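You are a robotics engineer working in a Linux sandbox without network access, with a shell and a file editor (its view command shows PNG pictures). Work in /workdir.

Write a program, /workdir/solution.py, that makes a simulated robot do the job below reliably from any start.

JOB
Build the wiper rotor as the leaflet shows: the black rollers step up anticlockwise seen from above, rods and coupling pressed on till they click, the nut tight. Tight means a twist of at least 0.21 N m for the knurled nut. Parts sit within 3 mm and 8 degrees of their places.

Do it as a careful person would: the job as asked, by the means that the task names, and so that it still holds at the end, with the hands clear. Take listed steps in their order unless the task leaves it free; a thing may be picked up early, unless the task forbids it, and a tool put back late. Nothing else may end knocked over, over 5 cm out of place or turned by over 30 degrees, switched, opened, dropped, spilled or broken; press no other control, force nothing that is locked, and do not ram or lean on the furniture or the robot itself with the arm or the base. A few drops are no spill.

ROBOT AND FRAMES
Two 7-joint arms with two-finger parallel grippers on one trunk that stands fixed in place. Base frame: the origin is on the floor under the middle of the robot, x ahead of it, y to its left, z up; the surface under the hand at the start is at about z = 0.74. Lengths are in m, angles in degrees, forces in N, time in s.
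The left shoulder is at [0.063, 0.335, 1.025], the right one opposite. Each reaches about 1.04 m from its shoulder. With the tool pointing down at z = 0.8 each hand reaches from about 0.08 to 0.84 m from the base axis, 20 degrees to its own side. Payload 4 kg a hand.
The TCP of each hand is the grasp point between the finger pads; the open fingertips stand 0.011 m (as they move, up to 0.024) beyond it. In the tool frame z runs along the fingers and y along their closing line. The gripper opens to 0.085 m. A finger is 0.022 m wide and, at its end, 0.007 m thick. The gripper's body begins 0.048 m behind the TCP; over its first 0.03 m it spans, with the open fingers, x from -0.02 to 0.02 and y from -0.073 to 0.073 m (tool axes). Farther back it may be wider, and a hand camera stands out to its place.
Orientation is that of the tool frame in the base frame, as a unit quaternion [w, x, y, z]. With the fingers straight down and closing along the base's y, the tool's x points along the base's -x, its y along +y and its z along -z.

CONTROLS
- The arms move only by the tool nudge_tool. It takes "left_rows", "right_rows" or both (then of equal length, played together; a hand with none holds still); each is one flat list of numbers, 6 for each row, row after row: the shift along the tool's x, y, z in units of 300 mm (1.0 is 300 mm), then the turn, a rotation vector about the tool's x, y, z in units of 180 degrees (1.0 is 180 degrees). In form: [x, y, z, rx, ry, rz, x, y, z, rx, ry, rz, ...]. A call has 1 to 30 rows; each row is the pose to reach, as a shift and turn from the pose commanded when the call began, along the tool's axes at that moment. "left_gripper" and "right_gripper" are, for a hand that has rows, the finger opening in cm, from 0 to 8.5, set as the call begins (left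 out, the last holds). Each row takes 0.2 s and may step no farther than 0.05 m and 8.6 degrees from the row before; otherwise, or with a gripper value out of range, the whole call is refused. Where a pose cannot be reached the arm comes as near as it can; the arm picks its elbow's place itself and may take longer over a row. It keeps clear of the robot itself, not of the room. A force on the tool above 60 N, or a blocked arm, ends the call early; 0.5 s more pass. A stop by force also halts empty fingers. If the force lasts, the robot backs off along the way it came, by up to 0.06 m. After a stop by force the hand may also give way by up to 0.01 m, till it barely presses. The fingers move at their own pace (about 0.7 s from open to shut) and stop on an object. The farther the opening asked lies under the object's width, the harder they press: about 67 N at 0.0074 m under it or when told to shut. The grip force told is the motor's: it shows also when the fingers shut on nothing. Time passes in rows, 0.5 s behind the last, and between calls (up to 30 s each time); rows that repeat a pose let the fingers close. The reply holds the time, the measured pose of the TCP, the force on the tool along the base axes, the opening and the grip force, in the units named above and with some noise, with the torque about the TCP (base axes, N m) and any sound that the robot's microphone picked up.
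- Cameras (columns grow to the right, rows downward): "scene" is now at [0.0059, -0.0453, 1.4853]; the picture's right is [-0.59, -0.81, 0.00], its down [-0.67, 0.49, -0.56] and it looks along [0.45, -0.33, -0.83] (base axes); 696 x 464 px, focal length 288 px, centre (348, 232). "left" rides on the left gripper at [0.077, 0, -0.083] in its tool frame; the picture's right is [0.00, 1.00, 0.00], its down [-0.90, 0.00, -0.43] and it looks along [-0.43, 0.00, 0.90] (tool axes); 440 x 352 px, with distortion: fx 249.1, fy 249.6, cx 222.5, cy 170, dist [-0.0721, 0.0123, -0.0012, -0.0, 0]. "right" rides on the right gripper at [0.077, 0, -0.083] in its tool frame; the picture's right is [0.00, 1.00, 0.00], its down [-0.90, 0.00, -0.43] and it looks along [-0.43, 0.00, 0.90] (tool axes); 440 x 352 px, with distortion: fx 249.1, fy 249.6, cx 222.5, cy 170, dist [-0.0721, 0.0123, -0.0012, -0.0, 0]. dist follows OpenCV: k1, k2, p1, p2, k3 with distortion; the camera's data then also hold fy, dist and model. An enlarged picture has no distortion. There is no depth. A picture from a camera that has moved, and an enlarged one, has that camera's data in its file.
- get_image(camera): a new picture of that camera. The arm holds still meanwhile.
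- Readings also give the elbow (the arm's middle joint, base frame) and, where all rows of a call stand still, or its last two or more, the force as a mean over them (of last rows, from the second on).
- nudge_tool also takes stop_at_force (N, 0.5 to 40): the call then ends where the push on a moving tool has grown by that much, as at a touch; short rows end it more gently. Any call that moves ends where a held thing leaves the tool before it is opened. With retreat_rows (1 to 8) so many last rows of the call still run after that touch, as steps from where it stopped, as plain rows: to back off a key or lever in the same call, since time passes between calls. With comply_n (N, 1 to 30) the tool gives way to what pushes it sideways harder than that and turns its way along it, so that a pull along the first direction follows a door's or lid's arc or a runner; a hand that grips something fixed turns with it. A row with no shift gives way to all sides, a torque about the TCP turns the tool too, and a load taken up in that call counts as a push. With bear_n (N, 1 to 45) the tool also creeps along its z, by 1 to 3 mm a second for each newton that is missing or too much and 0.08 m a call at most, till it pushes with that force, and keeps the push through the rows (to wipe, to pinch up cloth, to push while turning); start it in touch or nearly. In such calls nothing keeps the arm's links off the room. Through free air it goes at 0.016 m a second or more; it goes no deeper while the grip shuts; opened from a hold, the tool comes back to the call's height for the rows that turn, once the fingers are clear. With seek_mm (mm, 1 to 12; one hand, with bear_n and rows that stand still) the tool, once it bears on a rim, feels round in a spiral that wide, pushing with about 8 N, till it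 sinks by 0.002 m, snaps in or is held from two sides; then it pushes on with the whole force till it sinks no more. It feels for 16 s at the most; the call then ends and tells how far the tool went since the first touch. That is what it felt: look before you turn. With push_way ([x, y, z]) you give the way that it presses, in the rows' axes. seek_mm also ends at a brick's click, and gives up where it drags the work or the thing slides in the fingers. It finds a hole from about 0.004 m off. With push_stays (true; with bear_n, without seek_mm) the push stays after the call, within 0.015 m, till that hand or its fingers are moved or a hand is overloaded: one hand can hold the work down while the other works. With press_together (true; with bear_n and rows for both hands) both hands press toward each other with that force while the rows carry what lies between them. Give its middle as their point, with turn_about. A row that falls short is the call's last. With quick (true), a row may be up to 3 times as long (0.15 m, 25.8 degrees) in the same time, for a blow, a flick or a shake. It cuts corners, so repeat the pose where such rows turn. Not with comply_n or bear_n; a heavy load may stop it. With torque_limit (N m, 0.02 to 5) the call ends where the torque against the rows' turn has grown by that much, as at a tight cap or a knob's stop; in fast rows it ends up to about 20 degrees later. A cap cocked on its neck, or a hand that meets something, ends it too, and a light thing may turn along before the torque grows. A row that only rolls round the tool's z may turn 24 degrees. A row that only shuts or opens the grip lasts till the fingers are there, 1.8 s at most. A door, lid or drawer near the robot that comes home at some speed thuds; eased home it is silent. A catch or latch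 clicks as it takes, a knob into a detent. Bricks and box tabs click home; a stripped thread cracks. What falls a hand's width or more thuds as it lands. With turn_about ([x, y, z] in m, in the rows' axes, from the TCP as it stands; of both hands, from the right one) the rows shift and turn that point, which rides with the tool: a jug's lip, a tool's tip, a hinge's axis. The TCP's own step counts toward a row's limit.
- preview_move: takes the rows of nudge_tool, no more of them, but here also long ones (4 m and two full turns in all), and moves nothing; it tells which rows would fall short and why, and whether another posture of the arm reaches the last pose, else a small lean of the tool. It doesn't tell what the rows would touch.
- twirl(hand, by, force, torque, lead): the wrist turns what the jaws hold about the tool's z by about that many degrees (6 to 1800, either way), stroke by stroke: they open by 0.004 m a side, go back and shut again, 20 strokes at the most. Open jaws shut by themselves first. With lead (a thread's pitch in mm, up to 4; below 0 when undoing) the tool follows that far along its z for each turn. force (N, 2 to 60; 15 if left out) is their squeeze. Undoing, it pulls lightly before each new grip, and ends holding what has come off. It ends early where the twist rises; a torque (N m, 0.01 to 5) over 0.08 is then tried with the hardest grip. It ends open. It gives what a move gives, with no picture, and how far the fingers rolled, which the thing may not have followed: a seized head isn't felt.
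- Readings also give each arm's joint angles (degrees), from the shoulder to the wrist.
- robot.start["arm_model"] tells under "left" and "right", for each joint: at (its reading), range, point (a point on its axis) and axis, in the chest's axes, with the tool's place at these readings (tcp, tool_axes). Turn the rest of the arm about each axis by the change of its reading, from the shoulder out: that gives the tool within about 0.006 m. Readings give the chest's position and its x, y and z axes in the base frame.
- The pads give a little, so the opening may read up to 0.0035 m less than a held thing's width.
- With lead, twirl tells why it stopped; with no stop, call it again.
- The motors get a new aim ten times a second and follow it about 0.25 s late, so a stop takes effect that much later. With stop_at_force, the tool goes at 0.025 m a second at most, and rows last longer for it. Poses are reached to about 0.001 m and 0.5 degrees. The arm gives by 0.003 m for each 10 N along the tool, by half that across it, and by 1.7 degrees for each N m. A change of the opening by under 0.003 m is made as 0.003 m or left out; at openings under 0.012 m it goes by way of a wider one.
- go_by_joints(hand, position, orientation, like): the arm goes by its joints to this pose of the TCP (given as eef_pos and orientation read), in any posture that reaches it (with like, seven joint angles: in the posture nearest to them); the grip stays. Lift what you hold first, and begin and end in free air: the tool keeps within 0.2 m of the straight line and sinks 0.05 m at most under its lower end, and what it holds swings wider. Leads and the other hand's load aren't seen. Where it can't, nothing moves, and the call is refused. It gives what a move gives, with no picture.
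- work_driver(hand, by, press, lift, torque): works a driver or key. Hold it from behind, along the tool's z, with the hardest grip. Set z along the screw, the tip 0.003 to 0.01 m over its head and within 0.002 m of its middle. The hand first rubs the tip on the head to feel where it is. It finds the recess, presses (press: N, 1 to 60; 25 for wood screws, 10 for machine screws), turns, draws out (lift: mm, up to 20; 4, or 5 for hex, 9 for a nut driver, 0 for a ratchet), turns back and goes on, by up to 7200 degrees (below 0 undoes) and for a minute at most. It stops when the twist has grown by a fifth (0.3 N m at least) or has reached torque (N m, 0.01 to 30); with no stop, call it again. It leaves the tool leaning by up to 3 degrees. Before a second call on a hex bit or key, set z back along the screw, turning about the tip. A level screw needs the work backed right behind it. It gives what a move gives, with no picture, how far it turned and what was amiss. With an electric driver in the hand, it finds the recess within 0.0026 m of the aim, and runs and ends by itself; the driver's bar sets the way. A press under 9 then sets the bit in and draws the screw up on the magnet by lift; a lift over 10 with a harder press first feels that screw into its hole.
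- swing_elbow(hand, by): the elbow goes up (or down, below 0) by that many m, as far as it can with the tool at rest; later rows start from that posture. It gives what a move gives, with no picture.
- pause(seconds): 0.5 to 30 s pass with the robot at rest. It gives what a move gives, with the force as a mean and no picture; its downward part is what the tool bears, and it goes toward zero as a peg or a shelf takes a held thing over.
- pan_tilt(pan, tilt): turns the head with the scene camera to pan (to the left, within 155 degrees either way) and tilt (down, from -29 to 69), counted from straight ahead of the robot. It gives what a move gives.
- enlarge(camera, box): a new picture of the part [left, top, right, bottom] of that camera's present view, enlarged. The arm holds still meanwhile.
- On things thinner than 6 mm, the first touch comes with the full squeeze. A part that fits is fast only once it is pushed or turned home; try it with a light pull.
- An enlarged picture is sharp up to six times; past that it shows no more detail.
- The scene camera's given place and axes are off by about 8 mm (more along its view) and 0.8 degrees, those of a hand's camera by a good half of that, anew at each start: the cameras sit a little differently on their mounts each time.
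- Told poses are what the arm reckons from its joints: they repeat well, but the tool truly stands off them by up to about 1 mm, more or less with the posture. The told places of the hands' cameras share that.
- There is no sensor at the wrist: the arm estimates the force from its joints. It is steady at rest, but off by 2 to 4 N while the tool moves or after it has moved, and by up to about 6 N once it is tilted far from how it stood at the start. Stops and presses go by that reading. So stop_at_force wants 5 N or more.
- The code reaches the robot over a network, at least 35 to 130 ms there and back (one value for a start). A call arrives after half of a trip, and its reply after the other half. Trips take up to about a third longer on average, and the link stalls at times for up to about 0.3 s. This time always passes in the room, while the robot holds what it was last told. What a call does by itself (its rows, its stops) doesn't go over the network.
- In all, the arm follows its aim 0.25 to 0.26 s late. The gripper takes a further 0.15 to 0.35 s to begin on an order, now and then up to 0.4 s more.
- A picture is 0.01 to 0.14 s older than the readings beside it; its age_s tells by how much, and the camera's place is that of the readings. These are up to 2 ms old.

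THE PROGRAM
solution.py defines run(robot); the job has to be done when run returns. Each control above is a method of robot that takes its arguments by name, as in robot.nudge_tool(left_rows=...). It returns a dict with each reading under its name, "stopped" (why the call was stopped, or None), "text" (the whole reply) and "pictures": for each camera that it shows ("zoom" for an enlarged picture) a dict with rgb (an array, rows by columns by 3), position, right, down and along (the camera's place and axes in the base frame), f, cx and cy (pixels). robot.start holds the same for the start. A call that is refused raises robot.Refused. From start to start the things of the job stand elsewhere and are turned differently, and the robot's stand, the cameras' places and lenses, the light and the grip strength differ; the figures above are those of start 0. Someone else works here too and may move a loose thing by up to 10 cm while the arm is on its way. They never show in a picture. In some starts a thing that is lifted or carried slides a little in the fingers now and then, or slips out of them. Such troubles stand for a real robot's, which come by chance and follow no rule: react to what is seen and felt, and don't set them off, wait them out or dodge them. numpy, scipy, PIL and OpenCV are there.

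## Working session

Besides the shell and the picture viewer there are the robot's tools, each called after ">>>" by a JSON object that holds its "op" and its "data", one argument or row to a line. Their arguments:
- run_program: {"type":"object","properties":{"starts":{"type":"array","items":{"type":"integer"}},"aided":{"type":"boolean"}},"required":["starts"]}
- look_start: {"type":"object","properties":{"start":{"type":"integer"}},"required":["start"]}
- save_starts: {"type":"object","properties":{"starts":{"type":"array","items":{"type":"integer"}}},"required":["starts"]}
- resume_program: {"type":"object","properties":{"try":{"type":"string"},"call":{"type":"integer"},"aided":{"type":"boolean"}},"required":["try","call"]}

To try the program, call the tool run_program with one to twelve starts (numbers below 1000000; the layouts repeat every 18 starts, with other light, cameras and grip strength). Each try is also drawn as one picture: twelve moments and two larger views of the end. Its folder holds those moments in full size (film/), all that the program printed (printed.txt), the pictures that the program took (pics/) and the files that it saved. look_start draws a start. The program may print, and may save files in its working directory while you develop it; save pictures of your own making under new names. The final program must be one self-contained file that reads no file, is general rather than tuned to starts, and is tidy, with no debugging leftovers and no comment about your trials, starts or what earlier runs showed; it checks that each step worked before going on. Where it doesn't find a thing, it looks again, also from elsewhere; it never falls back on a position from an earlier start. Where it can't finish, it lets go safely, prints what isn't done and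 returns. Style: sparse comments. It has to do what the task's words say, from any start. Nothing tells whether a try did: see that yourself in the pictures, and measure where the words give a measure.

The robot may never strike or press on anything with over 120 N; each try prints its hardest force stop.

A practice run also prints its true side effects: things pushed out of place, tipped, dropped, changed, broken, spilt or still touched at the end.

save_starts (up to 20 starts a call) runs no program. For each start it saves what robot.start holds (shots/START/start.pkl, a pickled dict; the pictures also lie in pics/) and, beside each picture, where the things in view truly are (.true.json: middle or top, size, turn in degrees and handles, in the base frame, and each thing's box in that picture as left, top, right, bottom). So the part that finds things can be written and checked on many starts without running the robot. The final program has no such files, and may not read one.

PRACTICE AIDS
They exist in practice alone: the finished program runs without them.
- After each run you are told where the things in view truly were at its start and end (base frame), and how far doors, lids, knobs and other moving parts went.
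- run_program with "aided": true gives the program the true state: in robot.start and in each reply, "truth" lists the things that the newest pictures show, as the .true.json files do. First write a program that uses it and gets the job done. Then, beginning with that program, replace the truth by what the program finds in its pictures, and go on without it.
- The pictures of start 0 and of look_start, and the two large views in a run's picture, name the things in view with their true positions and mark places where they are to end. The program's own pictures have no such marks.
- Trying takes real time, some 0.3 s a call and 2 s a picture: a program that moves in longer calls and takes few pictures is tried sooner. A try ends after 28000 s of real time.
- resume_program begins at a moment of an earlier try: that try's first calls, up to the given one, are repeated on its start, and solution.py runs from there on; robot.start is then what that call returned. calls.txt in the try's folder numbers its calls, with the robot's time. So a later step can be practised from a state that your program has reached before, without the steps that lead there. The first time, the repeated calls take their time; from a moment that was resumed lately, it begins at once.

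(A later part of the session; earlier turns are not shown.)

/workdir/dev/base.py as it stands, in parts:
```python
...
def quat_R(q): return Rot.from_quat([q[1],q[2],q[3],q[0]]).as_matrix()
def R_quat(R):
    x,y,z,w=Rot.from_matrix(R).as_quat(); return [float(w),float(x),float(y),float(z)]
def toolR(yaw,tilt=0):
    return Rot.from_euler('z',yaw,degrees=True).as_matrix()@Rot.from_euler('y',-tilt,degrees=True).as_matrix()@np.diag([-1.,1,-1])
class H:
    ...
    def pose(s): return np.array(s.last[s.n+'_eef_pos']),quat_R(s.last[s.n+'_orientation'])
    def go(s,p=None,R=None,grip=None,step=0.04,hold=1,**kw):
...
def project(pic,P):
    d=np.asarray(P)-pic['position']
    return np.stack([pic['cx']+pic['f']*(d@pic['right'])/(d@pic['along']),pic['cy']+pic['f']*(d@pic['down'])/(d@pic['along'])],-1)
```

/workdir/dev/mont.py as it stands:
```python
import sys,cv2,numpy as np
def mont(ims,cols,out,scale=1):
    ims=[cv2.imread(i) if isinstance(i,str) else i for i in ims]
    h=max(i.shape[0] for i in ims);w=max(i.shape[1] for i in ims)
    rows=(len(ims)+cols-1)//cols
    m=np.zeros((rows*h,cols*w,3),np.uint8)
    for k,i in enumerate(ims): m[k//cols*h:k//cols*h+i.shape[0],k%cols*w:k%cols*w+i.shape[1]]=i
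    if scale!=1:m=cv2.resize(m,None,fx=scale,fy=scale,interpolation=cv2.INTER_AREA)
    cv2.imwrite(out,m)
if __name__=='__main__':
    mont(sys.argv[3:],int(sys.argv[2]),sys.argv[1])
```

```bash
cd /workdir; python3 - <<'E'
import sys; sys.path.insert(0,'dev')
from base import *
np.set_printoptions(precision=4,suppress=True,linewidth=200)
log=pickle.load(open('runs/003_start4/log.pkl','rb'))
for tag,r in log:
    pic=list(r['pictures'].values())[0]
    print(tag,list(r.keys()),pic['position'],pic['right'],pic['along'],pic['f'],pic['cx'],pic['cy'],pic.get('fy'),pic['age_s'])
E
```

```text
full ['stopped', 'text', 'taken', 'truth', 'pictures'] [ 0.484  -0.2146  1.083 ] [-0.0017  1.      0.0006] [ 0.431   0.0013 -0.9024] 249.1 222.5 170.0 249.6 0.042
base ['stopped', 'text', '3.46 times; it has an f, cx and cy of its own', 'truth', 'pictures'] [ 0.484  -0.2145  1.0829] [-0.0014  1.      0.0011] [ 0.4312  0.0016 -0.9023] 860.8 219.9 374.8 None 0.042
full ['stopped', 'text', 'taken', 'truth', 'pictures'] [ 0.3777 -0.2155  0.8847] [-0.004  1.    -0.005] [ 0.9412  0.0021 -0.3379] 249.1 222.5 170.0 249.6 0.048
top ['stopped', 'text', '2.75 times; it has an f, cx and cy of its own', 'truth', 'pictures'] [ 0.3777 -0.2155  0.8848] [-0.004  1.    -0.005] [ 0.9412  0.0021 -0.3379] 685.8 221.4 -149.2 None 0.047
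mid ['stopped', 'text', '2.88 times; it has an f, cx and cy of its own', 'truth', 'pictures'] [ 0.3777 -0.2155  0.8848] [-0.0041  1.     -0.005 ] [ 0.9412  0.0022 -0.3378] 716.8 218.5 60.6 None 0.037
base ['stopped', 'text', '2.43 times; it has an f, cx and cy of its own', 'truth', 'pictures'] [ 0.3777 -0.2155  0.8849] [-0.0041  1.     -0.005 ] [ 0.9412  0.0022 -0.3378] 605.5 217.3 365.2 None 0.027
full ['stopped', 'text', 'taken', 'truth', 'pictures'] [ 0.5683 -0.2791  0.8947] [-0.0019  1.      0.0029] [ 0.9112  0.003  -0.412 ] 249.1 222.5 170.0 249.6 0.041
rod ['stopped', 'text', '4.32 times; it has an f, cx and cy of its own', 'truth', 'pictures'] [ 0.5683 -0.2791  0.8947] [-0.0018  1.      0.0028] [ 0.9112  0.0028 -0.4121] 1075.5 261.9 -51.9 None 0.031
rack ['stopped', 'text', '2.13 times; it has an f, cx and cy of its own', 'truth', 'pictures'] [ 0.5683 -0.2791  0.8947] [-0.0018  1.      0.0027] [ 0.9111  0.0028 -0.4122] 529.8 239.0 311.8 None 0.054
full ['stopped', 'text', 'taken', 'truth', 'pictures'] [ 0.3316 -0.3712  1.0821] [-0.0014  1.      0.0039] [ 0.4338  0.0042 -0.9011] 249.1 222.5 170.0 249.6 0.052
dish ['stopped', 'text', '3.86 times; it has an f, cx and cy of its own', 'truth', 'pictures'] [ 0.3302 -0.37    0.9026] [-0.0019  1.      0.0041] [ 0.4327  0.0045 -0.9015] 962.7 227.8 151.6 None 0.035
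full ['stopped', 'text', 'taken', 'truth', 'pictures'] [ 0.3046 -0.2663  1.0836] [-0.0001  1.      0.0035] [ 0.4269  0.0032 -0.9042] 249.1 222.5 170.0 249.6 0.036
spider ['stopped', 'text', '2.30 times; it has an f, cx and cy of its own', 'truth', 'pictures'] [ 0.3058 -0.2664  0.9029] [-0.001   1.      0.0043] [ 0.4265  0.0043 -0.9044] 573.7 219.9 165.5 None 0.043
full ['stopped', 'text', 'taken', 'truth', 'pictures'] [ 0.3476 -0.0859  1.0827] [-0.0007  1.     -0.0029] [ 0.4319 -0.0023 -0.902 ] 249.1 222.5 170.0 249.6 0.023
ring ['stopped', 'text', '3.88 times; it has an f, cx and cy of its own', 'truth', 'pictures'] [ 0.346  -0.0863  0.8982] [-0.0015  1.     -0.0032] [ 0.4316 -0.0022 -0.9021] 966.3 222.1 143.7 None 0.053
full ['stopped', 'text', 'taken', 'truth', 'pictures'] [0.265  0.0031 1.0834] [-0.001   1.     -0.0009] [ 0.4299 -0.0003 -0.9029] 249.1 222.5 170.0 249.6 0.04
long ['stopped', 'text', '3.87 times; it has an f, cx and cy of its own', 'truth', 'pictures'] [0.2648 0.0025 0.9128] [-0.0008  1.     -0.0005] [ 0.4295 -0.0001 -0.9031] 963.5 219.9 151.5 None 0.029
full ['stopped', 'text', 'taken', 'truth', 'pictures'] [ 0.5034 -0.0162  1.0821] [0.001  1.     0.0066] [ 0.4266  0.0056 -0.9044] 249.1 222.5 170.0 249.6 0.054
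short ['stopped', 'text', '3.88 times; it has an f, cx and cy of its own', 'truth', 'pictures'] [ 0.5041 -0.0161  0.9034] [0.0007 1.     0.0065] [ 0.4267  0.0055 -0.9043] 966.3 221.8 155.3 None 0.037
```

```bash
cd /workdir; python3 - <<'E'
import sys; sys.path.insert(0,'dev')
from base import *
np.set_printoptions(precision=4,suppress=True,linewidth=200)
for s in range(18):
    r=pickle.load(open(f'shots/{s}/start.pkl','rb'))
    o=[]
    for h in ['left','right']:
        pic=r['pictures'][h]
        p=np.array(r[h+'_eef_pos']);R=quat_R(r[h+'_orientation'])
        o+=[R.T@(pic['position']-p),R.T@pic['along'],R.T@pic['right']]
    print(s,*o, r['right_joint angles'])
print(pic['fy'],pic['dist'],pic['cx'])
E
```

```text
0 [ 0.0778  0.0001 -0.0833] [-0.4303  0.001   0.9027] [ 0.0012  1.     -0.0005] [ 0.0758  0.0004 -0.0827] [-0.4292 -0.0002  0.9032] [-0.0009  1.     -0.0003] [33.3, 18.2, 60.2, 86.5, -15.8, 84.5, -152.8]
1 [ 0.0774  0.0002 -0.0841] [-0.4305  0.0014  0.9026] [ 0.0017  1.     -0.0008] [ 0.0755 -0.0005 -0.083 ] [-0.4303  0.0003  0.9027] [0.0016 1.     0.0005] [-41.6, 30.3, -79.0, 83.0, 29.6, 90.6, 144.6]
2 [ 0.0772  0.     -0.0832] [-0.431   0.0008  0.9023] [-0.      1.     -0.0009] [ 0.0759 -0.0001 -0.083 ] [-0.431  -0.0005  0.9024] [-0.0007  1.      0.0003] [-104.1, -33.8, -62.1, 104.2, -29.6, 92.8, -135.0]
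3 [ 0.0774 -0.0006 -0.0836] [-0.4317  0.0022  0.902 ] [-0.0008  1.     -0.0028] [ 0.0766  0.0011 -0.0827] [-0.4317  0.0022  0.902 ] [-0.0003  1.     -0.0027] [29.3, 24.4, 52.8, 83.1, -19.4, 81.9, -156.3]
4 [ 0.0776 -0.0001 -0.0835] [-0.4293  0.0016  0.9031] [ 0.0003  1.     -0.0017] [ 0.0757  0.0005 -0.0831] [-0.4294  0.0008  0.9032] [-0.0004  1.     -0.001 ] [28.9, 25.7, 62.1, 76.3, -22.5, 90.9, -149.7]
5 [ 0.0766  0.0007 -0.0835] [-0.4301  0.0001  0.9027] [-0.0006  1.     -0.0004] [ 0.0769 -0.0012 -0.083 ] [-0.4292 -0.0002  0.9033] [-0.0005  1.     -0.0001] [59.1, 19.4, 80.2, 91.6, -19.2, 85.2, -157.7]
6 [ 0.0774 -0.0007 -0.0839] [-0.4299  0.0014  0.9029] [-0.0007  1.     -0.0018] [ 0.0765  0.0016 -0.0832] [-0.4291  0.0008  0.9032] [ 0.0001  1.     -0.0008] [-27.4, 26.1, -54.9, 89.8, 21.8, 75.3, 149.7]
7 [ 0.0774  0.0005 -0.0834] [-0.4303 -0.0011  0.9027] [-0.0012  1.      0.0007] [ 0.0758 -0.0007 -0.0831] [-0.4307 -0.002   0.9025] [-0.0019  1.      0.0014] [59.8, 17.9, 81.7, 90.4, -17.9, 86.9, -157.6]
8 [ 0.0766  0.0005 -0.0836] [-0.4303  0.0014  0.9027] [ 0.0008  1.     -0.0011] [ 0.0768 -0.0012 -0.0829] [-0.4296  0.0009  0.9031] [ 0.0008  1.     -0.0006] [26.6, 24.6, 49.9, 91.7, -19.4, 72.8, -153.5]
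9 [ 0.0772  0.0003 -0.0833] [-0.4309 -0.0008  0.9024] [-0.0018  1.      0.0001] [ 0.0762 -0.0007 -0.0828] [-0.4309 -0.0018  0.9024] [-0.002  1.     0.001] [30.7, 27.8, 52.9, 87.0, -22.4, 76.5, -155.6]
10 [ 0.0761  0.0003 -0.0836] [-0.4298  0.0017  0.9029] [ 0.0004  1.     -0.0016] [ 0.0779 -0.0008 -0.083 ] [-0.4305  0.0013  0.9026] [-0.0008  1.     -0.0018] [36.6, 18.5, 63.2, 84.4, -16.5, 87.2, -153.9]
11 [ 0.0766 -0.0004 -0.0839] [-0.4302 -0.0002  0.9028] [-0.0003  1.      0.0002] [ 0.0778  0.0008 -0.0828] [-0.431  -0.0008  0.9024] [0.0004 1.     0.0011] [28.9, 22.6, 55.2, 86.3, -18.6, 80.8, -152.8]
12 [ 0.0773 -0.0006 -0.0833] [-0.4319  0.      0.9019] [-0.0004  1.     -0.0002] [ 0.0763  0.0011 -0.0831] [-0.431  -0.0011  0.9024] [-0.0021  1.      0.0002] [25.7, 20.2, 55.2, 94.2, -17.2, 74.6, -147.5]
13 [ 0.0769  0.0004 -0.0834] [-0.4312  0.001   0.9022] [-0.     1.    -0.001] [ 0.0765 -0.0014 -0.0834] [-0.4295 -0.0002  0.9031] [-0.0008  1.     -0.0002] [121.7, -30.7, 91.8, 97.0, 30.9, 83.0, 146.2]
14 [ 0.076   0.0003 -0.0837] [-0.4308  0.0001  0.9025] [-0.0003  1.     -0.0002] [ 0.0775 -0.0011 -0.0831] [-0.4304 -0.0012  0.9027] [-0.0011  1.      0.0008] [-27.8, 15.5, -42.8, 83.6, 10.5, 85.0, 165.2]
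15 [ 0.0762 -0.0001 -0.0833] [-0.4309  0.0018  0.9024] [ 0.0021  1.     -0.0011] [ 0.0775  0.0006 -0.0829] [-0.4315  0.0014  0.9021] [ 0.0018  1.     -0.0007] [-96.1, -27.2, -56.5, 110.0, -22.5, 86.2, -135.7]
16 [ 0.0772 -0.0004 -0.0834] [-0.43   -0.0005  0.9028] [-0.0003  1.      0.0004] [ 0.0758  0.0009 -0.0831] [-0.4308  0.0003  0.9024] [-0.0004  1.     -0.0006] [31.3, 21.1, 64.0, 82.0, -18.9, 88.4, -148.3]
17 [ 0.0773  0.0001 -0.0836] [-0.4295 -0.0017  0.9031] [-0.0007  1.      0.0015] [ 0.0762  0.0006 -0.0831] [-0.4303 -0.0027  0.9027] [-0.0023  1.      0.0019] [49.0, 25.1, 79.2, 91.5, -24.8, 83.9, -148.0]
249.6 [-0.0721  0.0123 -0.0012 -0.      0.    ] 222.5
```

```bash
cd /workdir; cat > dev/kin.py <<'E'
class Arm:
    def __init__(s,start,name):
        m=start['arm_model'][name]
        s.at=np.array(m['at']);s.lim=np.array(m['range']);s.pt=np.array(m['point'])+start['chest position']
        s.ax=np.array(m['axis']);s.ax/=np.linalg.norm(s.ax,axis=1)[:,None]
        s.tcp=np.array(m['tcp'])+start['chest position'];s.R=Rot.from_matrix(np.array(m['tool_axes']).T).as_matrix()
    def fk(s,q):
        Rs=Rot.from_rotvec(s.ax*np.radians(np.asarray(q)-s.at)[:,None]).as_matrix()
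        R=np.eye(3);t=np.zeros(3);P=[];A=[]
        for i in range(7):
            P.append(R@s.pt[i]+t);A.append(R@s.ax[i])
            t=t+R@(s.pt[i]-Rs[i]@s.pt[i]);R=R@Rs[i]
        return R@s.tcp+t,R@s.R,np.array(P),np.array(A)
    def ik(s,p,R,q0,ref=None,it=60):
        q=np.array(q0,float)
        for k in range(it):
            p1,R1,P,A=s.fk(q)
            e=np.r_[p-p1,0.3*Rot.from_matrix(R@R1.T).as_rotvec()]
            J=np.vstack([np.cross(A,p1-P).T,0.3*A.T])
            Ji=J.T@np.linalg.inv(J@J.T+1e-4*np.eye(6))
            d=Ji@e
            if ref is not None: d+=(np.eye(7)-Ji@J)@np.radians(np.array([0,0,ref-q[2],0,0,0,0]))*0.5
            d=np.degrees(d);d*=min(1,15/np.abs(d).max())
            q=np.clip(q+d,s.lim[:,0],s.lim[:,1])
            if np.abs(d).max()<0.02:break
        return q,np.linalg.norm(e)
E
python3 - <<'E'
import sys; sys.path.insert(0,'dev')
from base import *
exec(open('dev/kin.py').read())
np.set_printoptions(precision=4,suppress=True,linewidth=200)
r=pickle.load(open(f'shots/4/start.pkl','rb'))
a=Arm(r,'right')
print(a.fk([17.3, 48.8, -38.9, 48.1, -152.2, -90.2, -45.2])[:2])
p,R,P,A=a.fk([0]*7);print(p,R,P,A,sep='\n')
for yaw in range(-180,180,45):
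    q,e=a.ik(np.array([.55,-.2,.9]),toolR(yaw),[15,35,0,80,0,65,0],0);print(yaw,q,e)
a=Arm(r,'left')
p,R,P,A=a.fk([0]*7);print(p,R,P,A,sep='\n')
for yaw in range(-180,180,45):
    q,e=a.ik(np.array([.55,.2,.9]),toolR(yaw),[15,35,0,80,0,65,0],0);print(yaw,q,e)
E
```

```text
(array([ 0.5783, -0.0148,  0.9997]), array([[-1.    ,  0.0005, -0.0046],
       [ 0.0005,  1.    ,  0.0053],
       [ 0.0046,  0.0053, -1.    ]]))
[ 0.0601 -0.3287  2.0695]
[[-1.      0.0001  0.0001]
 [-0.0001 -1.     -0.    ]
 [ 0.0001 -0.      1.    ]]
[[ 0.0599 -0.33    0.8964]
 [ 0.0599 -0.3354  1.0248]
 [ 0.0599 -0.3418  1.2352]
 [ 0.0599 -0.3354  1.4456]
 [ 0.0599 -0.329   1.654 ]
 [ 0.0599 -0.3288  1.76  ]
 [ 0.06   -0.3286  1.9274]]
[[ 0.      0.      1.    ]
 [-0.0001  1.      0.    ]
 [ 0.     -0.     -1.    ]
 [-0.0001  1.     -0.    ]
 [-0.0001 -0.     -1.    ]
 [-0.0001  1.     -0.0001]
 [-0.0001  0.     -1.    ]]
-180 [ 14.7356  34.4354   0.062   86.6417  -0.0483  58.9188 -14.6656] 1.7737480194372515e-07
-135 [14.6703 34.4368 -0.0513 86.642   0.0265 58.917  30.2676] 1.4456518028812357e-07
-90 [14.6677 34.4322 -0.0589 86.651   0.0315 58.9127 75.2614] 1.6637869176666016e-07
-45 [ 14.6644  34.4273  -0.0612  86.6603   0.0331  58.9083 120.262 ] 1.7300436488501446e-07
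0 [ 14.6629  34.425   -0.056   86.6645   0.0297  58.9064 165.2696] 1.5810658488567472e-07
45 [  14.7236   34.4238    0.0499   86.6639   -0.0403   58.9082 -149.6676] 1.420998283825588e-07
90 [  14.7237   34.4286    0.0534   86.6548   -0.0426   58.9125 -104.6637] 1.5221442290117163e-07
135 [ 14.7317  34.4333   0.0633  86.6457  -0.0492  58.9169 -59.6601] 1.8126741672910884e-07
[0.0599 0.3287 2.0694]
[[-1.      0.0001  0.0002]
 [-0.0001 -1.      0.0001]
 [ 0.0002  0.0001  1.    ]]
[[0.0599 0.33   0.8964]
 [0.0599 0.3354 1.0248]
 [0.0599 0.3418 1.2351]
 [0.06   0.3354 1.4456]
 [0.0601 0.329  1.654 ]
 [0.0601 0.3289 1.7599]
 [0.06   0.3287 1.9273]]
[[ 0.      0.     -1.    ]
 [ 0.      1.      0.    ]
 [ 0.      0.      1.    ]
 [-0.      1.     -0.0001]
 [ 0.0002  0.0001  1.    ]
 [ 0.      1.     -0.    ]
 [ 0.0002  0.0001  1.    ]]
-180 [ 14.7473  34.4048   0.062   86.7022  -0.0398  58.8831 -14.6767] 1.7745416840999454e-07
-135 [ 14.7548  34.4084   0.0634  86.6955  -0.0406  58.8863 -59.6827] 1.8139884990022927e-07
-90 [  14.751    34.4162    0.0535   86.6811   -0.0341   58.8928 -104.6904] 1.523743880529951e-07
-45 [  14.7454   34.4232    0.05     86.668    -0.0318   58.899  -149.6888] 1.4226252719400828e-07
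0 [ 14.6725  34.4287  -0.056   86.6605   0.0383  58.901  165.2603] 1.5814285222953302e-07
45 [ 14.6626  34.4252  -0.0612  86.6671   0.0417  58.8978 120.2642] 1.730696571179741e-07
90 [14.6617 34.4177 -0.0589 86.6812  0.0402 58.8913 75.2678] 1.664279350761541e-07
135 [14.6699 34.4105 -0.0513 86.6945  0.0351 58.8851 30.2685] 1.4454773639769978e-07
```

```bash
cd /workdir; cat > dev/e2.py <<'E'
def run(robot):
    L=H(robot,'left');Rh=H(robot,'right');A=Arm(robot.start,'right')
    log=[]
    def snap(tag,P=None,half=40,h=Rh):
        if P is None:
            r=robot.get_image(camera=h.n)
        else:
            p,R=h.pose()
            pic=dict(position=p+R@[0.077,0,-0.083],right=R@[0,1,0],down=R@[-0.903,0,-0.43],along=R@[-0.43,0,0.903],f=249.1,cx=222.5,cy=170)
            u,v=project(pic,P)
            u=np.clip(u,half*1.25,440-half*1.25);v=np.clip(v,half,352-half)
            r=robot.enlarge(camera=h.n,box=[float(u-half*1.25),float(v-half),float(u+half*1.25),float(v+half)])
        log.append((tag,r,{k:v for k,v in h.last.items() if k!='pictures'})); return r
    r=L.go([0.40,0.30,1.08])
    p=np.array([0.5,-0.22,1.1]);R=toolR(180)
    q,e=A.ik(p,R,[15,35,0,80,0,65,0],0)
    Rh.last=robot.go_by_joints(hand='right',position=list(p),orientation=R_quat(R),like=list(q));print(Rh.last['text'])
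    snap('full');r=robot.enlarge(camera='right',box=[0,0,440,352]);log.append(('fullzoom',r,None));print(r['text'])
    c=np.array([0.557,-0.215,0.74])
    for yaw,tilt in [(180,0),(250,0),(320,0),(180,-20),(110,0),(40,0),(90,20)]:
        R=toolR(yaw,tilt)
        Rh.go(c+[0,0,.22]-R@[0.02,0,0],R,hold=2)
        snap('rotor',c+[0,0,.07],85)
    Rh.go([0.55,-0.215,1.05],toolR(100,0))
    for name,P in [('dish',[0.407,-0.371,0.75]),('spider',[0.38,-0.266,0.75]),('nut',[0.612,-0.415,0.75]),('coupling',[0.545,-0.34,0.76]),('ring',[0.424,-0.087,0.745]),('long',[0.341,0.002,0.76]),('short',[0.579,-0.016,0.75])]:
        P=np.array(P)
        Rh.go([P[0],P[1],1.0],toolR(90,0))
        Rh.go(P+[0,0,0.08],hold=2)
        snap(name,P,75 if name=='spider' else 50)
        Rh.go(P+[0,0,0.07],toolR(160 if P[0]<.5 else 30,15),hold=2)
        snap(name,P,75 if name=='spider' else 50)
        Rh.go([P[0],P[1],1.0])
    for yaw,tilt in [(90,0),(130,0),(180,-20),(230,0)]:
        Rh.go([0.70,-0.285,0.97],toolR(yaw,tilt),hold=2)
        snap('rack',[0.725,-0.285,0.82],90)
    Rh.go([0.45,-0.1,1.1],toolR(180))
    for g in (8.5,5.4,2.6,1.0,0):
        Rh.go(grip=g,hold=6);snap('fingers%g'%g,Rh.pose()[0],110)
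    L.go([0.40,0.30,1.15])
    Rl=Rot.from_euler('z',-90,degrees=True).as_matrix()@toolR(0,64.5)
    L.go([0.45,0.15,1.20],Rl,hold=2)
    for yaw,g in [(180,2.6),(90,2.6),(90,8.5),(90,1.0),(90,4.2)]:
        Rh.go([0.45,-0.1,1.1],toolR(yaw),grip=g,hold=6);snap('side%g_%g'%(yaw,g),Rh.pose()[0]+[0,0,.07],100,L)
        log.append(('rpose',None,{k:v for k,v in Rh.last.items() if k!='pictures'}))
    pickle.dump(log,open('log.pkl','wb'))
E
cat dev/base.py dev/kin.py dev/e2.py > solution.py; python3 - <<'E'
import sys; sys.path.insert(0,'dev')
from base import *
log=pickle.load(open('runs/003_start4/log.pkl','rb'))
pic=log[0][1]['pictures']['right']
for (u,v,z) in [(130,97,.764),(80,150,.754)]:
    x=(u-222.5)/249.1;y=(v-170)/249.6; k=1-0.0721*(x*x+y*y)
    d=pic['along']+pic['right']*x/k+pic['down']*y/k
    print(pic['position']+d*(z-pic['position'][2])/d[2])
E
```

```text
[ 0.53456905 -0.33112214  0.764     ]
[ 0.60951581 -0.41974506  0.754     ]
```

```bash
cd /workdir; sed -i 's/\[0.545,-0.34,0.76\]/[0.535,-0.331,0.76]/; s/\[0.612,-0.415,0.75\]/[0.61,-0.42,0.75]/' dev/e2.py; cat dev/base.py dev/kin.py dev/e2.py > solution.py
```

```text
(no output)
```

>>> {"op": "run_program", "data": {
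  "starts": [4]
}}

```text
start 4: the program ran to its end; ended at 140 s after 92 calls; force stops 0; side effects: none; picture: runs/004_start4/film.png
truly, at the start (base frame, m): rotor shaft middle [0.557, -0.215, 0.836], turned 82.0 degrees; thrust ring middle [0.71, -0.047, 0.744], turned -133.0 degrees; short roller middle [0.652, -0.089, 0.75], turned 135.0 degrees; long roller middle [0.432, 0.013, 0.758], turned -45.0 degrees; long roller middle [0.557, 0.045, 0.758], turned -7.0 degrees; thrust ring middle [0.424, -0.087, 0.744], turned -139.0 degrees; long roller middle [0.721, 0.006, 0.758], turned 150.0 degrees; short roller middle [0.579, -0.016, 0.75], turned 19.0 degrees; long roller middle [0.519, -0.008, 0.758], turned 6.0 degrees; thrust ring middle [0.657, 0.045, 0.744], turned 89.0 degrees; long roller middle [0.638, -0.023, 0.758], turned -134.0 degrees; long roller middle [0.341, 0.002, 0.758], turned 12.0 degrees; short roller middle [0.608, 0.069, 0.75], turned 7.0 degrees; top spider middle [0.38, -0.266, 0.75], turned 178.0 degrees; distributor dish middle [0.407, -0.371, 0.747], turned -64.0 degrees; guide rod middle [0.725, -0.235, 0.807], turned -90.0 degrees
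truly, at the end (base frame, m): rotor shaft middle [0.557, -0.215, 0.836], turned 82.0 degrees; thrust ring middle [0.71, -0.047, 0.744], turned -133.0 degrees; short roller middle [0.652, -0.089, 0.75], turned 135.0 degrees; long roller middle [0.432, 0.013, 0.758], turned -45.0 degrees; long roller middle [0.557, 0.045, 0.758], turned -7.0 degrees; thrust ring middle [0.424, -0.087, 0.744], turned -139.0 degrees; long roller middle [0.721, 0.006, 0.758], turned 150.0 degrees; short roller middle [0.579, -0.016, 0.75], turned 19.0 degrees; long roller middle [0.519, -0.008, 0.758], turned 6.0 degrees; thrust ring middle [0.657, 0.045, 0.744], turned 89.0 degrees; long roller middle [0.638, -0.023, 0.758], turned -134.0 degrees; long roller middle [0.341, 0.002, 0.758], turned 12.0 degrees; short roller middle [0.608, 0.069, 0.75], turned 7.0 degrees; top spider middle [0.38, -0.266, 0.75], turned 178.0 degrees; distributor dish middle [0.407, -0.371, 0.747], turned -64.0 degrees; guide rod middle [0.725, -0.235, 0.807], turned -90.0 degrees
 mm [ 0.1 -0.1  0.1] deg [-0.    0.11  0.11] stop None q [23.6, 19.7, -10.4, 73.0, 3.6, 87.7, -33.2] elbow [0.1908, -0.2788, 1.4209] F [-0.6, -0.7, 0.1] op 0.0851 pics [] t 110.5 1.1
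right go [ 0.4497 -0.1004  1.0997] err mm [ 0.   0.1 -0.1] deg [0. 0. 0.] stop None q [23.6, 19.7, -10.4, 73.0, 3.6, 87.7, -33.2] elbow [0.1908, -0.2788, 1.4209] F [-0.6, -0.5, 0.1] op 0.0539 pics [] t 113.1 1.5
right go [ 0.4497 -0.1003  1.0996] err mm [ 0.  -0.1  0.1] deg [0. 0. 0.] stop None q [23.6, 19.7, -10.4, 73.0, 3.6, 87.7, -33.2] elbow [0.1908, -0.2788, 1.4209] F [-0.6, -0.6, 0.0] op 0.026 pics [] t 115.8 1.2
right go [ 0.4497 -0.1004  1.0997] err mm [ 0.   0.  -0.1] deg [0. 0. 0.] stop None q [23.6, 19.7, -10.4, 73.0, 3.6, 87.7, -33.2] elbow [0.1908, -0.2788, 1.4209] F [-0.6, -0.6, 0.0] op 0.0099 pics [] t 118.3 1.3
right go [ 0.4497 -0.1004  1.0996] err mm [0.  0.  0.1] deg [0. 0. 0.] stop None q [23.6, 19.7, -10.4, 73.0, 3.6, 87.7, -33.2] elbow [0.1908, -0.2788, 1.4209] F [-0.6, -0.7, 0.1] op 0.0 pics [] t 120.8 1.4
left go [0.4  0.3  1.15] err mm [ 0.4 -0.1 -0.2] deg [ 0.11  0.   -0.11] stop None q [-2.6, 4.0, -8.2, 83.3, 0.6, 92.7, 174.3] elbow [0.088, 0.3373, 1.445] F [-0.7, 0.5, -0.6] op 0.0851 pics [] t 122.1 0.8
left go [0.45 0.15 1.2 ] err mm [-2.   2.5 -0.2] deg [0.81 0.99 1.58] stop None q [-14.7, 90.2, -175.4, 94.7, 75.2, 110.8, 175.4] elbow [0.4621, 0.454, 1.0241] F [2.2, 1.1, -3.9] op 0.0851 pics [] t 127.3 3.5
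right go [ 0.45 -0.1   1.1 ] err mm [-0.3 -0.3 -0.3] deg [-0.11 -0.11 -0.23] stop None q [23.7, 19.7, -10.3, 72.9, 3.6, 87.7, -33.7] elbow [0.1908, -0.2788, 1.4209] F [-1.1, -0.8, 0.1] op 0.026 pics [] t 129.3 1.2
right go [ 0.45 -0.1   1.1 ] err mm [0.  0.2 0.2] deg [ 0.32 -0.16  0.16] stop None q [34.3, 18.9, 6.1, 73.5, -2.1, 87.3, -118.3] elbow [0.176, -0.2571, 1.4229] F [-0.1, -1.0, 0.4] op 0.026 pics [] t 133.6 2.1
right go [ 0.45 -0.1   1.1 ] err mm [0.1 0.1 0.2] deg [-0.24  0.08 -0.32] stop None q [34.6, 19.3, 6.2, 72.9, -1.9, 88.1, -118.9] elbow [0.1781, -0.2552, 1.4221] F [-0.5, -0.6, 0.9] op 0.0851 pics [] t 135.7 1.1
right go [ 0.45 -0.1   1.1 ] err mm [-0.3 -0.2  0.1] deg [0.41 0.24 0.16] stop None q [34.1, 19.1, 6.1, 73.2, -2.4, 87.8, -118.1] elbow [0.178, -0.2571, 1.4219] F [-0.7, -0.3, -0.5] op 0.0099 pics [] t 137.7 0.9
right go [ 0.45 -0.1   1.1 ] err mm [ 0.2  0.2 -0.1] deg [ 0.08 -0.24  0.16] stop None q [34.4, 19.0, 6.1, 73.4, -2.0, 87.5, -118.4] elbow [0.177, -0.2572, 1.422] F [-0.9, -0.4, -1.0] op 0.042 pics [] t 139.8 1.1
```

```bash
cd /workdir; grep "^right go" runs/004_start4/printed.txt | cut -c10-190 | sed 's/stop None//; s/deg.*q /q /; s/ F .*//' | head -42 | awk 'NR<=9||NR%3==0'; grep -v " go \|^left_\|^chest" runs/004_start4/printed.txt | cut -c1-200; P=($(ls runs/004_start4/pics/*.png | grep -v 000_)); echo ${#P[@]}; python3 dev/mont.py pics/a.png 4 ${P[@]:1:8} ${P[@]:23:4}; python3 dev/mont.py pics/b.png 4 ${P[@]:13:4} ${P[@]:27:10}
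```

```text
[ 0.537 -0.215  0.96 ] err mm [ 0.3  1.5 -0.3] q [13.3, 28.6, -0.2, 84.8, -0.1, 66.4, -13.3] elbow [0.257, -0.2891, 1.394]
[ 0.5502 -0.2338  0.96  ] err mm [ 0.  -0.6  0.5] q [0.7, 31.0, -16.6, 82.3, 9.0, 68.0, 51.6] elbow [0.275, -0.3329, 1.3861]
[ 0.5723 -0.2279  0.96  ] err mm [-0.1  0.2  0. ] q [-7.3, 37.0, -33.2, 76.5, 20.2, 72.5, 113.3] elbow [0.3081, -0.368, 1.3632]
[ 0.5382 -0.215   0.9532] err mm [0.3 0.5 0.1] q [20.6, 18.2, 4.3, 106.8, 7.9, 36.0, -22.4] elbow [0.186, -0.289, 1.424]
[ 0.5502 -0.1962  0.96  ] err mm [-0.6 -0.1 -0.1] q [25.9, 31.2, 17.7, 81.5, -9.7, 68.8, -77.1] elbow [0.2599, -0.2391, 1.3841]
[ 0.5723 -0.2021  0.96  ] err mm [ 0.1  0.2 -0.3] q [33.2, 35.8, 34.4, 77.4, -20.5, 72.8, -137.9] elbow [0.2721, -0.1988, 1.3641]
[ 0.557  -0.1962  0.9668] err mm [ 0.  -0.6  0.8] q [12.6, 30.5, 15.5, 84.7, -30.2, 69.1, -77.3] elbow [0.271, -0.2889, 1.387]
[ 0.55  -0.215  1.05 ] err mm [ 0.   0.8 -0.3] q [24.8, 27.5, 20.0, 70.6, -9.2, 83.4, -85.9] elbow [0.2412, -0.2529, 1.397]
[ 0.407 -0.371  1.   ] err mm [ 0.1 -0.7  0.3] q [15.7, 8.8, 26.2, 106.6, -4.1, 65.6, -77.8] elbow [0.1259, -0.3181, 1.4402]
[ 0.407 -0.371  1.   ] err mm [-0.4 -0.1  0.2] q [-9.0, 19.0, 0.5, 94.1, -2.9, 81.5, -9.8] elbow [0.1941, -0.357, 1.423]
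[ 0.38  -0.266  0.82 ] err mm [ 0.6 -0.4  0.2] q [-4.8, 33.3, -13.8, 113.7, 0.9, 47.3, -28.3] elbow [0.2889, -0.3549, 1.3771]
[ 0.61 -0.42  0.83] err mm [ 0.1  0.5 -0.7] q [-7.2, 45.6, 3.8, 79.3, -3.3, 55.5, -78.0] elbow [0.358, -0.3729, 1.3189]
[ 0.535 -0.331  1.   ] err mm [0.5 0.9 0.1] q [1.8, 24.7, 3.1, 83.4, -1.4, 72.0, -88.6] elbow [0.2359, -0.3299, 1.4071]
[ 0.535 -0.331  1.   ] err mm [-0.1 -1.1  0. ] q [7.5, 16.8, 17.6, 98.0, -17.1, 55.3, -132.7] elbow [0.1831, -0.319, 1.427]
[ 0.424 -0.087  0.815] err mm [-0.1  0.3  0.3] q [9.1, 44.5, -27.3, 95.2, 8.7, 54.0, -56.6] elbow [0.3502, -0.29, 1.3269]
[0.341 0.002 0.84 ] err mm [-0.7 -0.4 -0.2] q [40.1, 33.0, -13.9, 105.3, 11.2, 43.1, -150.2] elbow [0.2381, -0.1871, 1.378]
[ 0.579 -0.016  1.   ] err mm [ 0.5  1.3 -0.8] q [22.5, 46.2, -23.0, 48.3, 16.4, 87.9, -129.6] elbow [0.341, -0.2201, 1.3179]
[ 0.579 -0.016  1.   ] err mm [0.7 0.9 0.1] q [45.4, 33.1, 25.1, 73.6, -16.7, 61.5, -169.4] elbow [0.227, -0.1689, 1.376]
[ 0.7   -0.285  0.97 ] err mm [0.2 0.4 0.4] q [2.1, 35.1, -4.8, 75.2, 6.2, 49.8, -8.8] elbow [0.302, -0.327, 1.3692]
[ 0.4496 -0.1003  1.0996] err mm [ 0.1 -0.1  0.1] q [23.6, 19.7, -10.4, 73.0, 3.6, 87.7, -33.2] elbow [0.1908, -0.2788, 1.4209]
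clock: 9.8
right_eef_pos: [0.5001, -0.2205, 1.1]
right_orientation: [0.002, 1.0, -0.003, -0.001]
right_force: [0.7, -1.8, -1.3]
right_ft_torque: [0.15, -0.08, -0.16]
right_opening: 0.0851
right_grasp_force: 0.0
right_joint angles: [15.4, 19.4, 2.3, 72.8, -0.6, 88.0, -13.5]
right_elbow: [0.1962, -0.298, 1.422]
head pan, tilt: [-32.3, 59.4]
0.92 times; it has an f, cx and cy of its own
37
```

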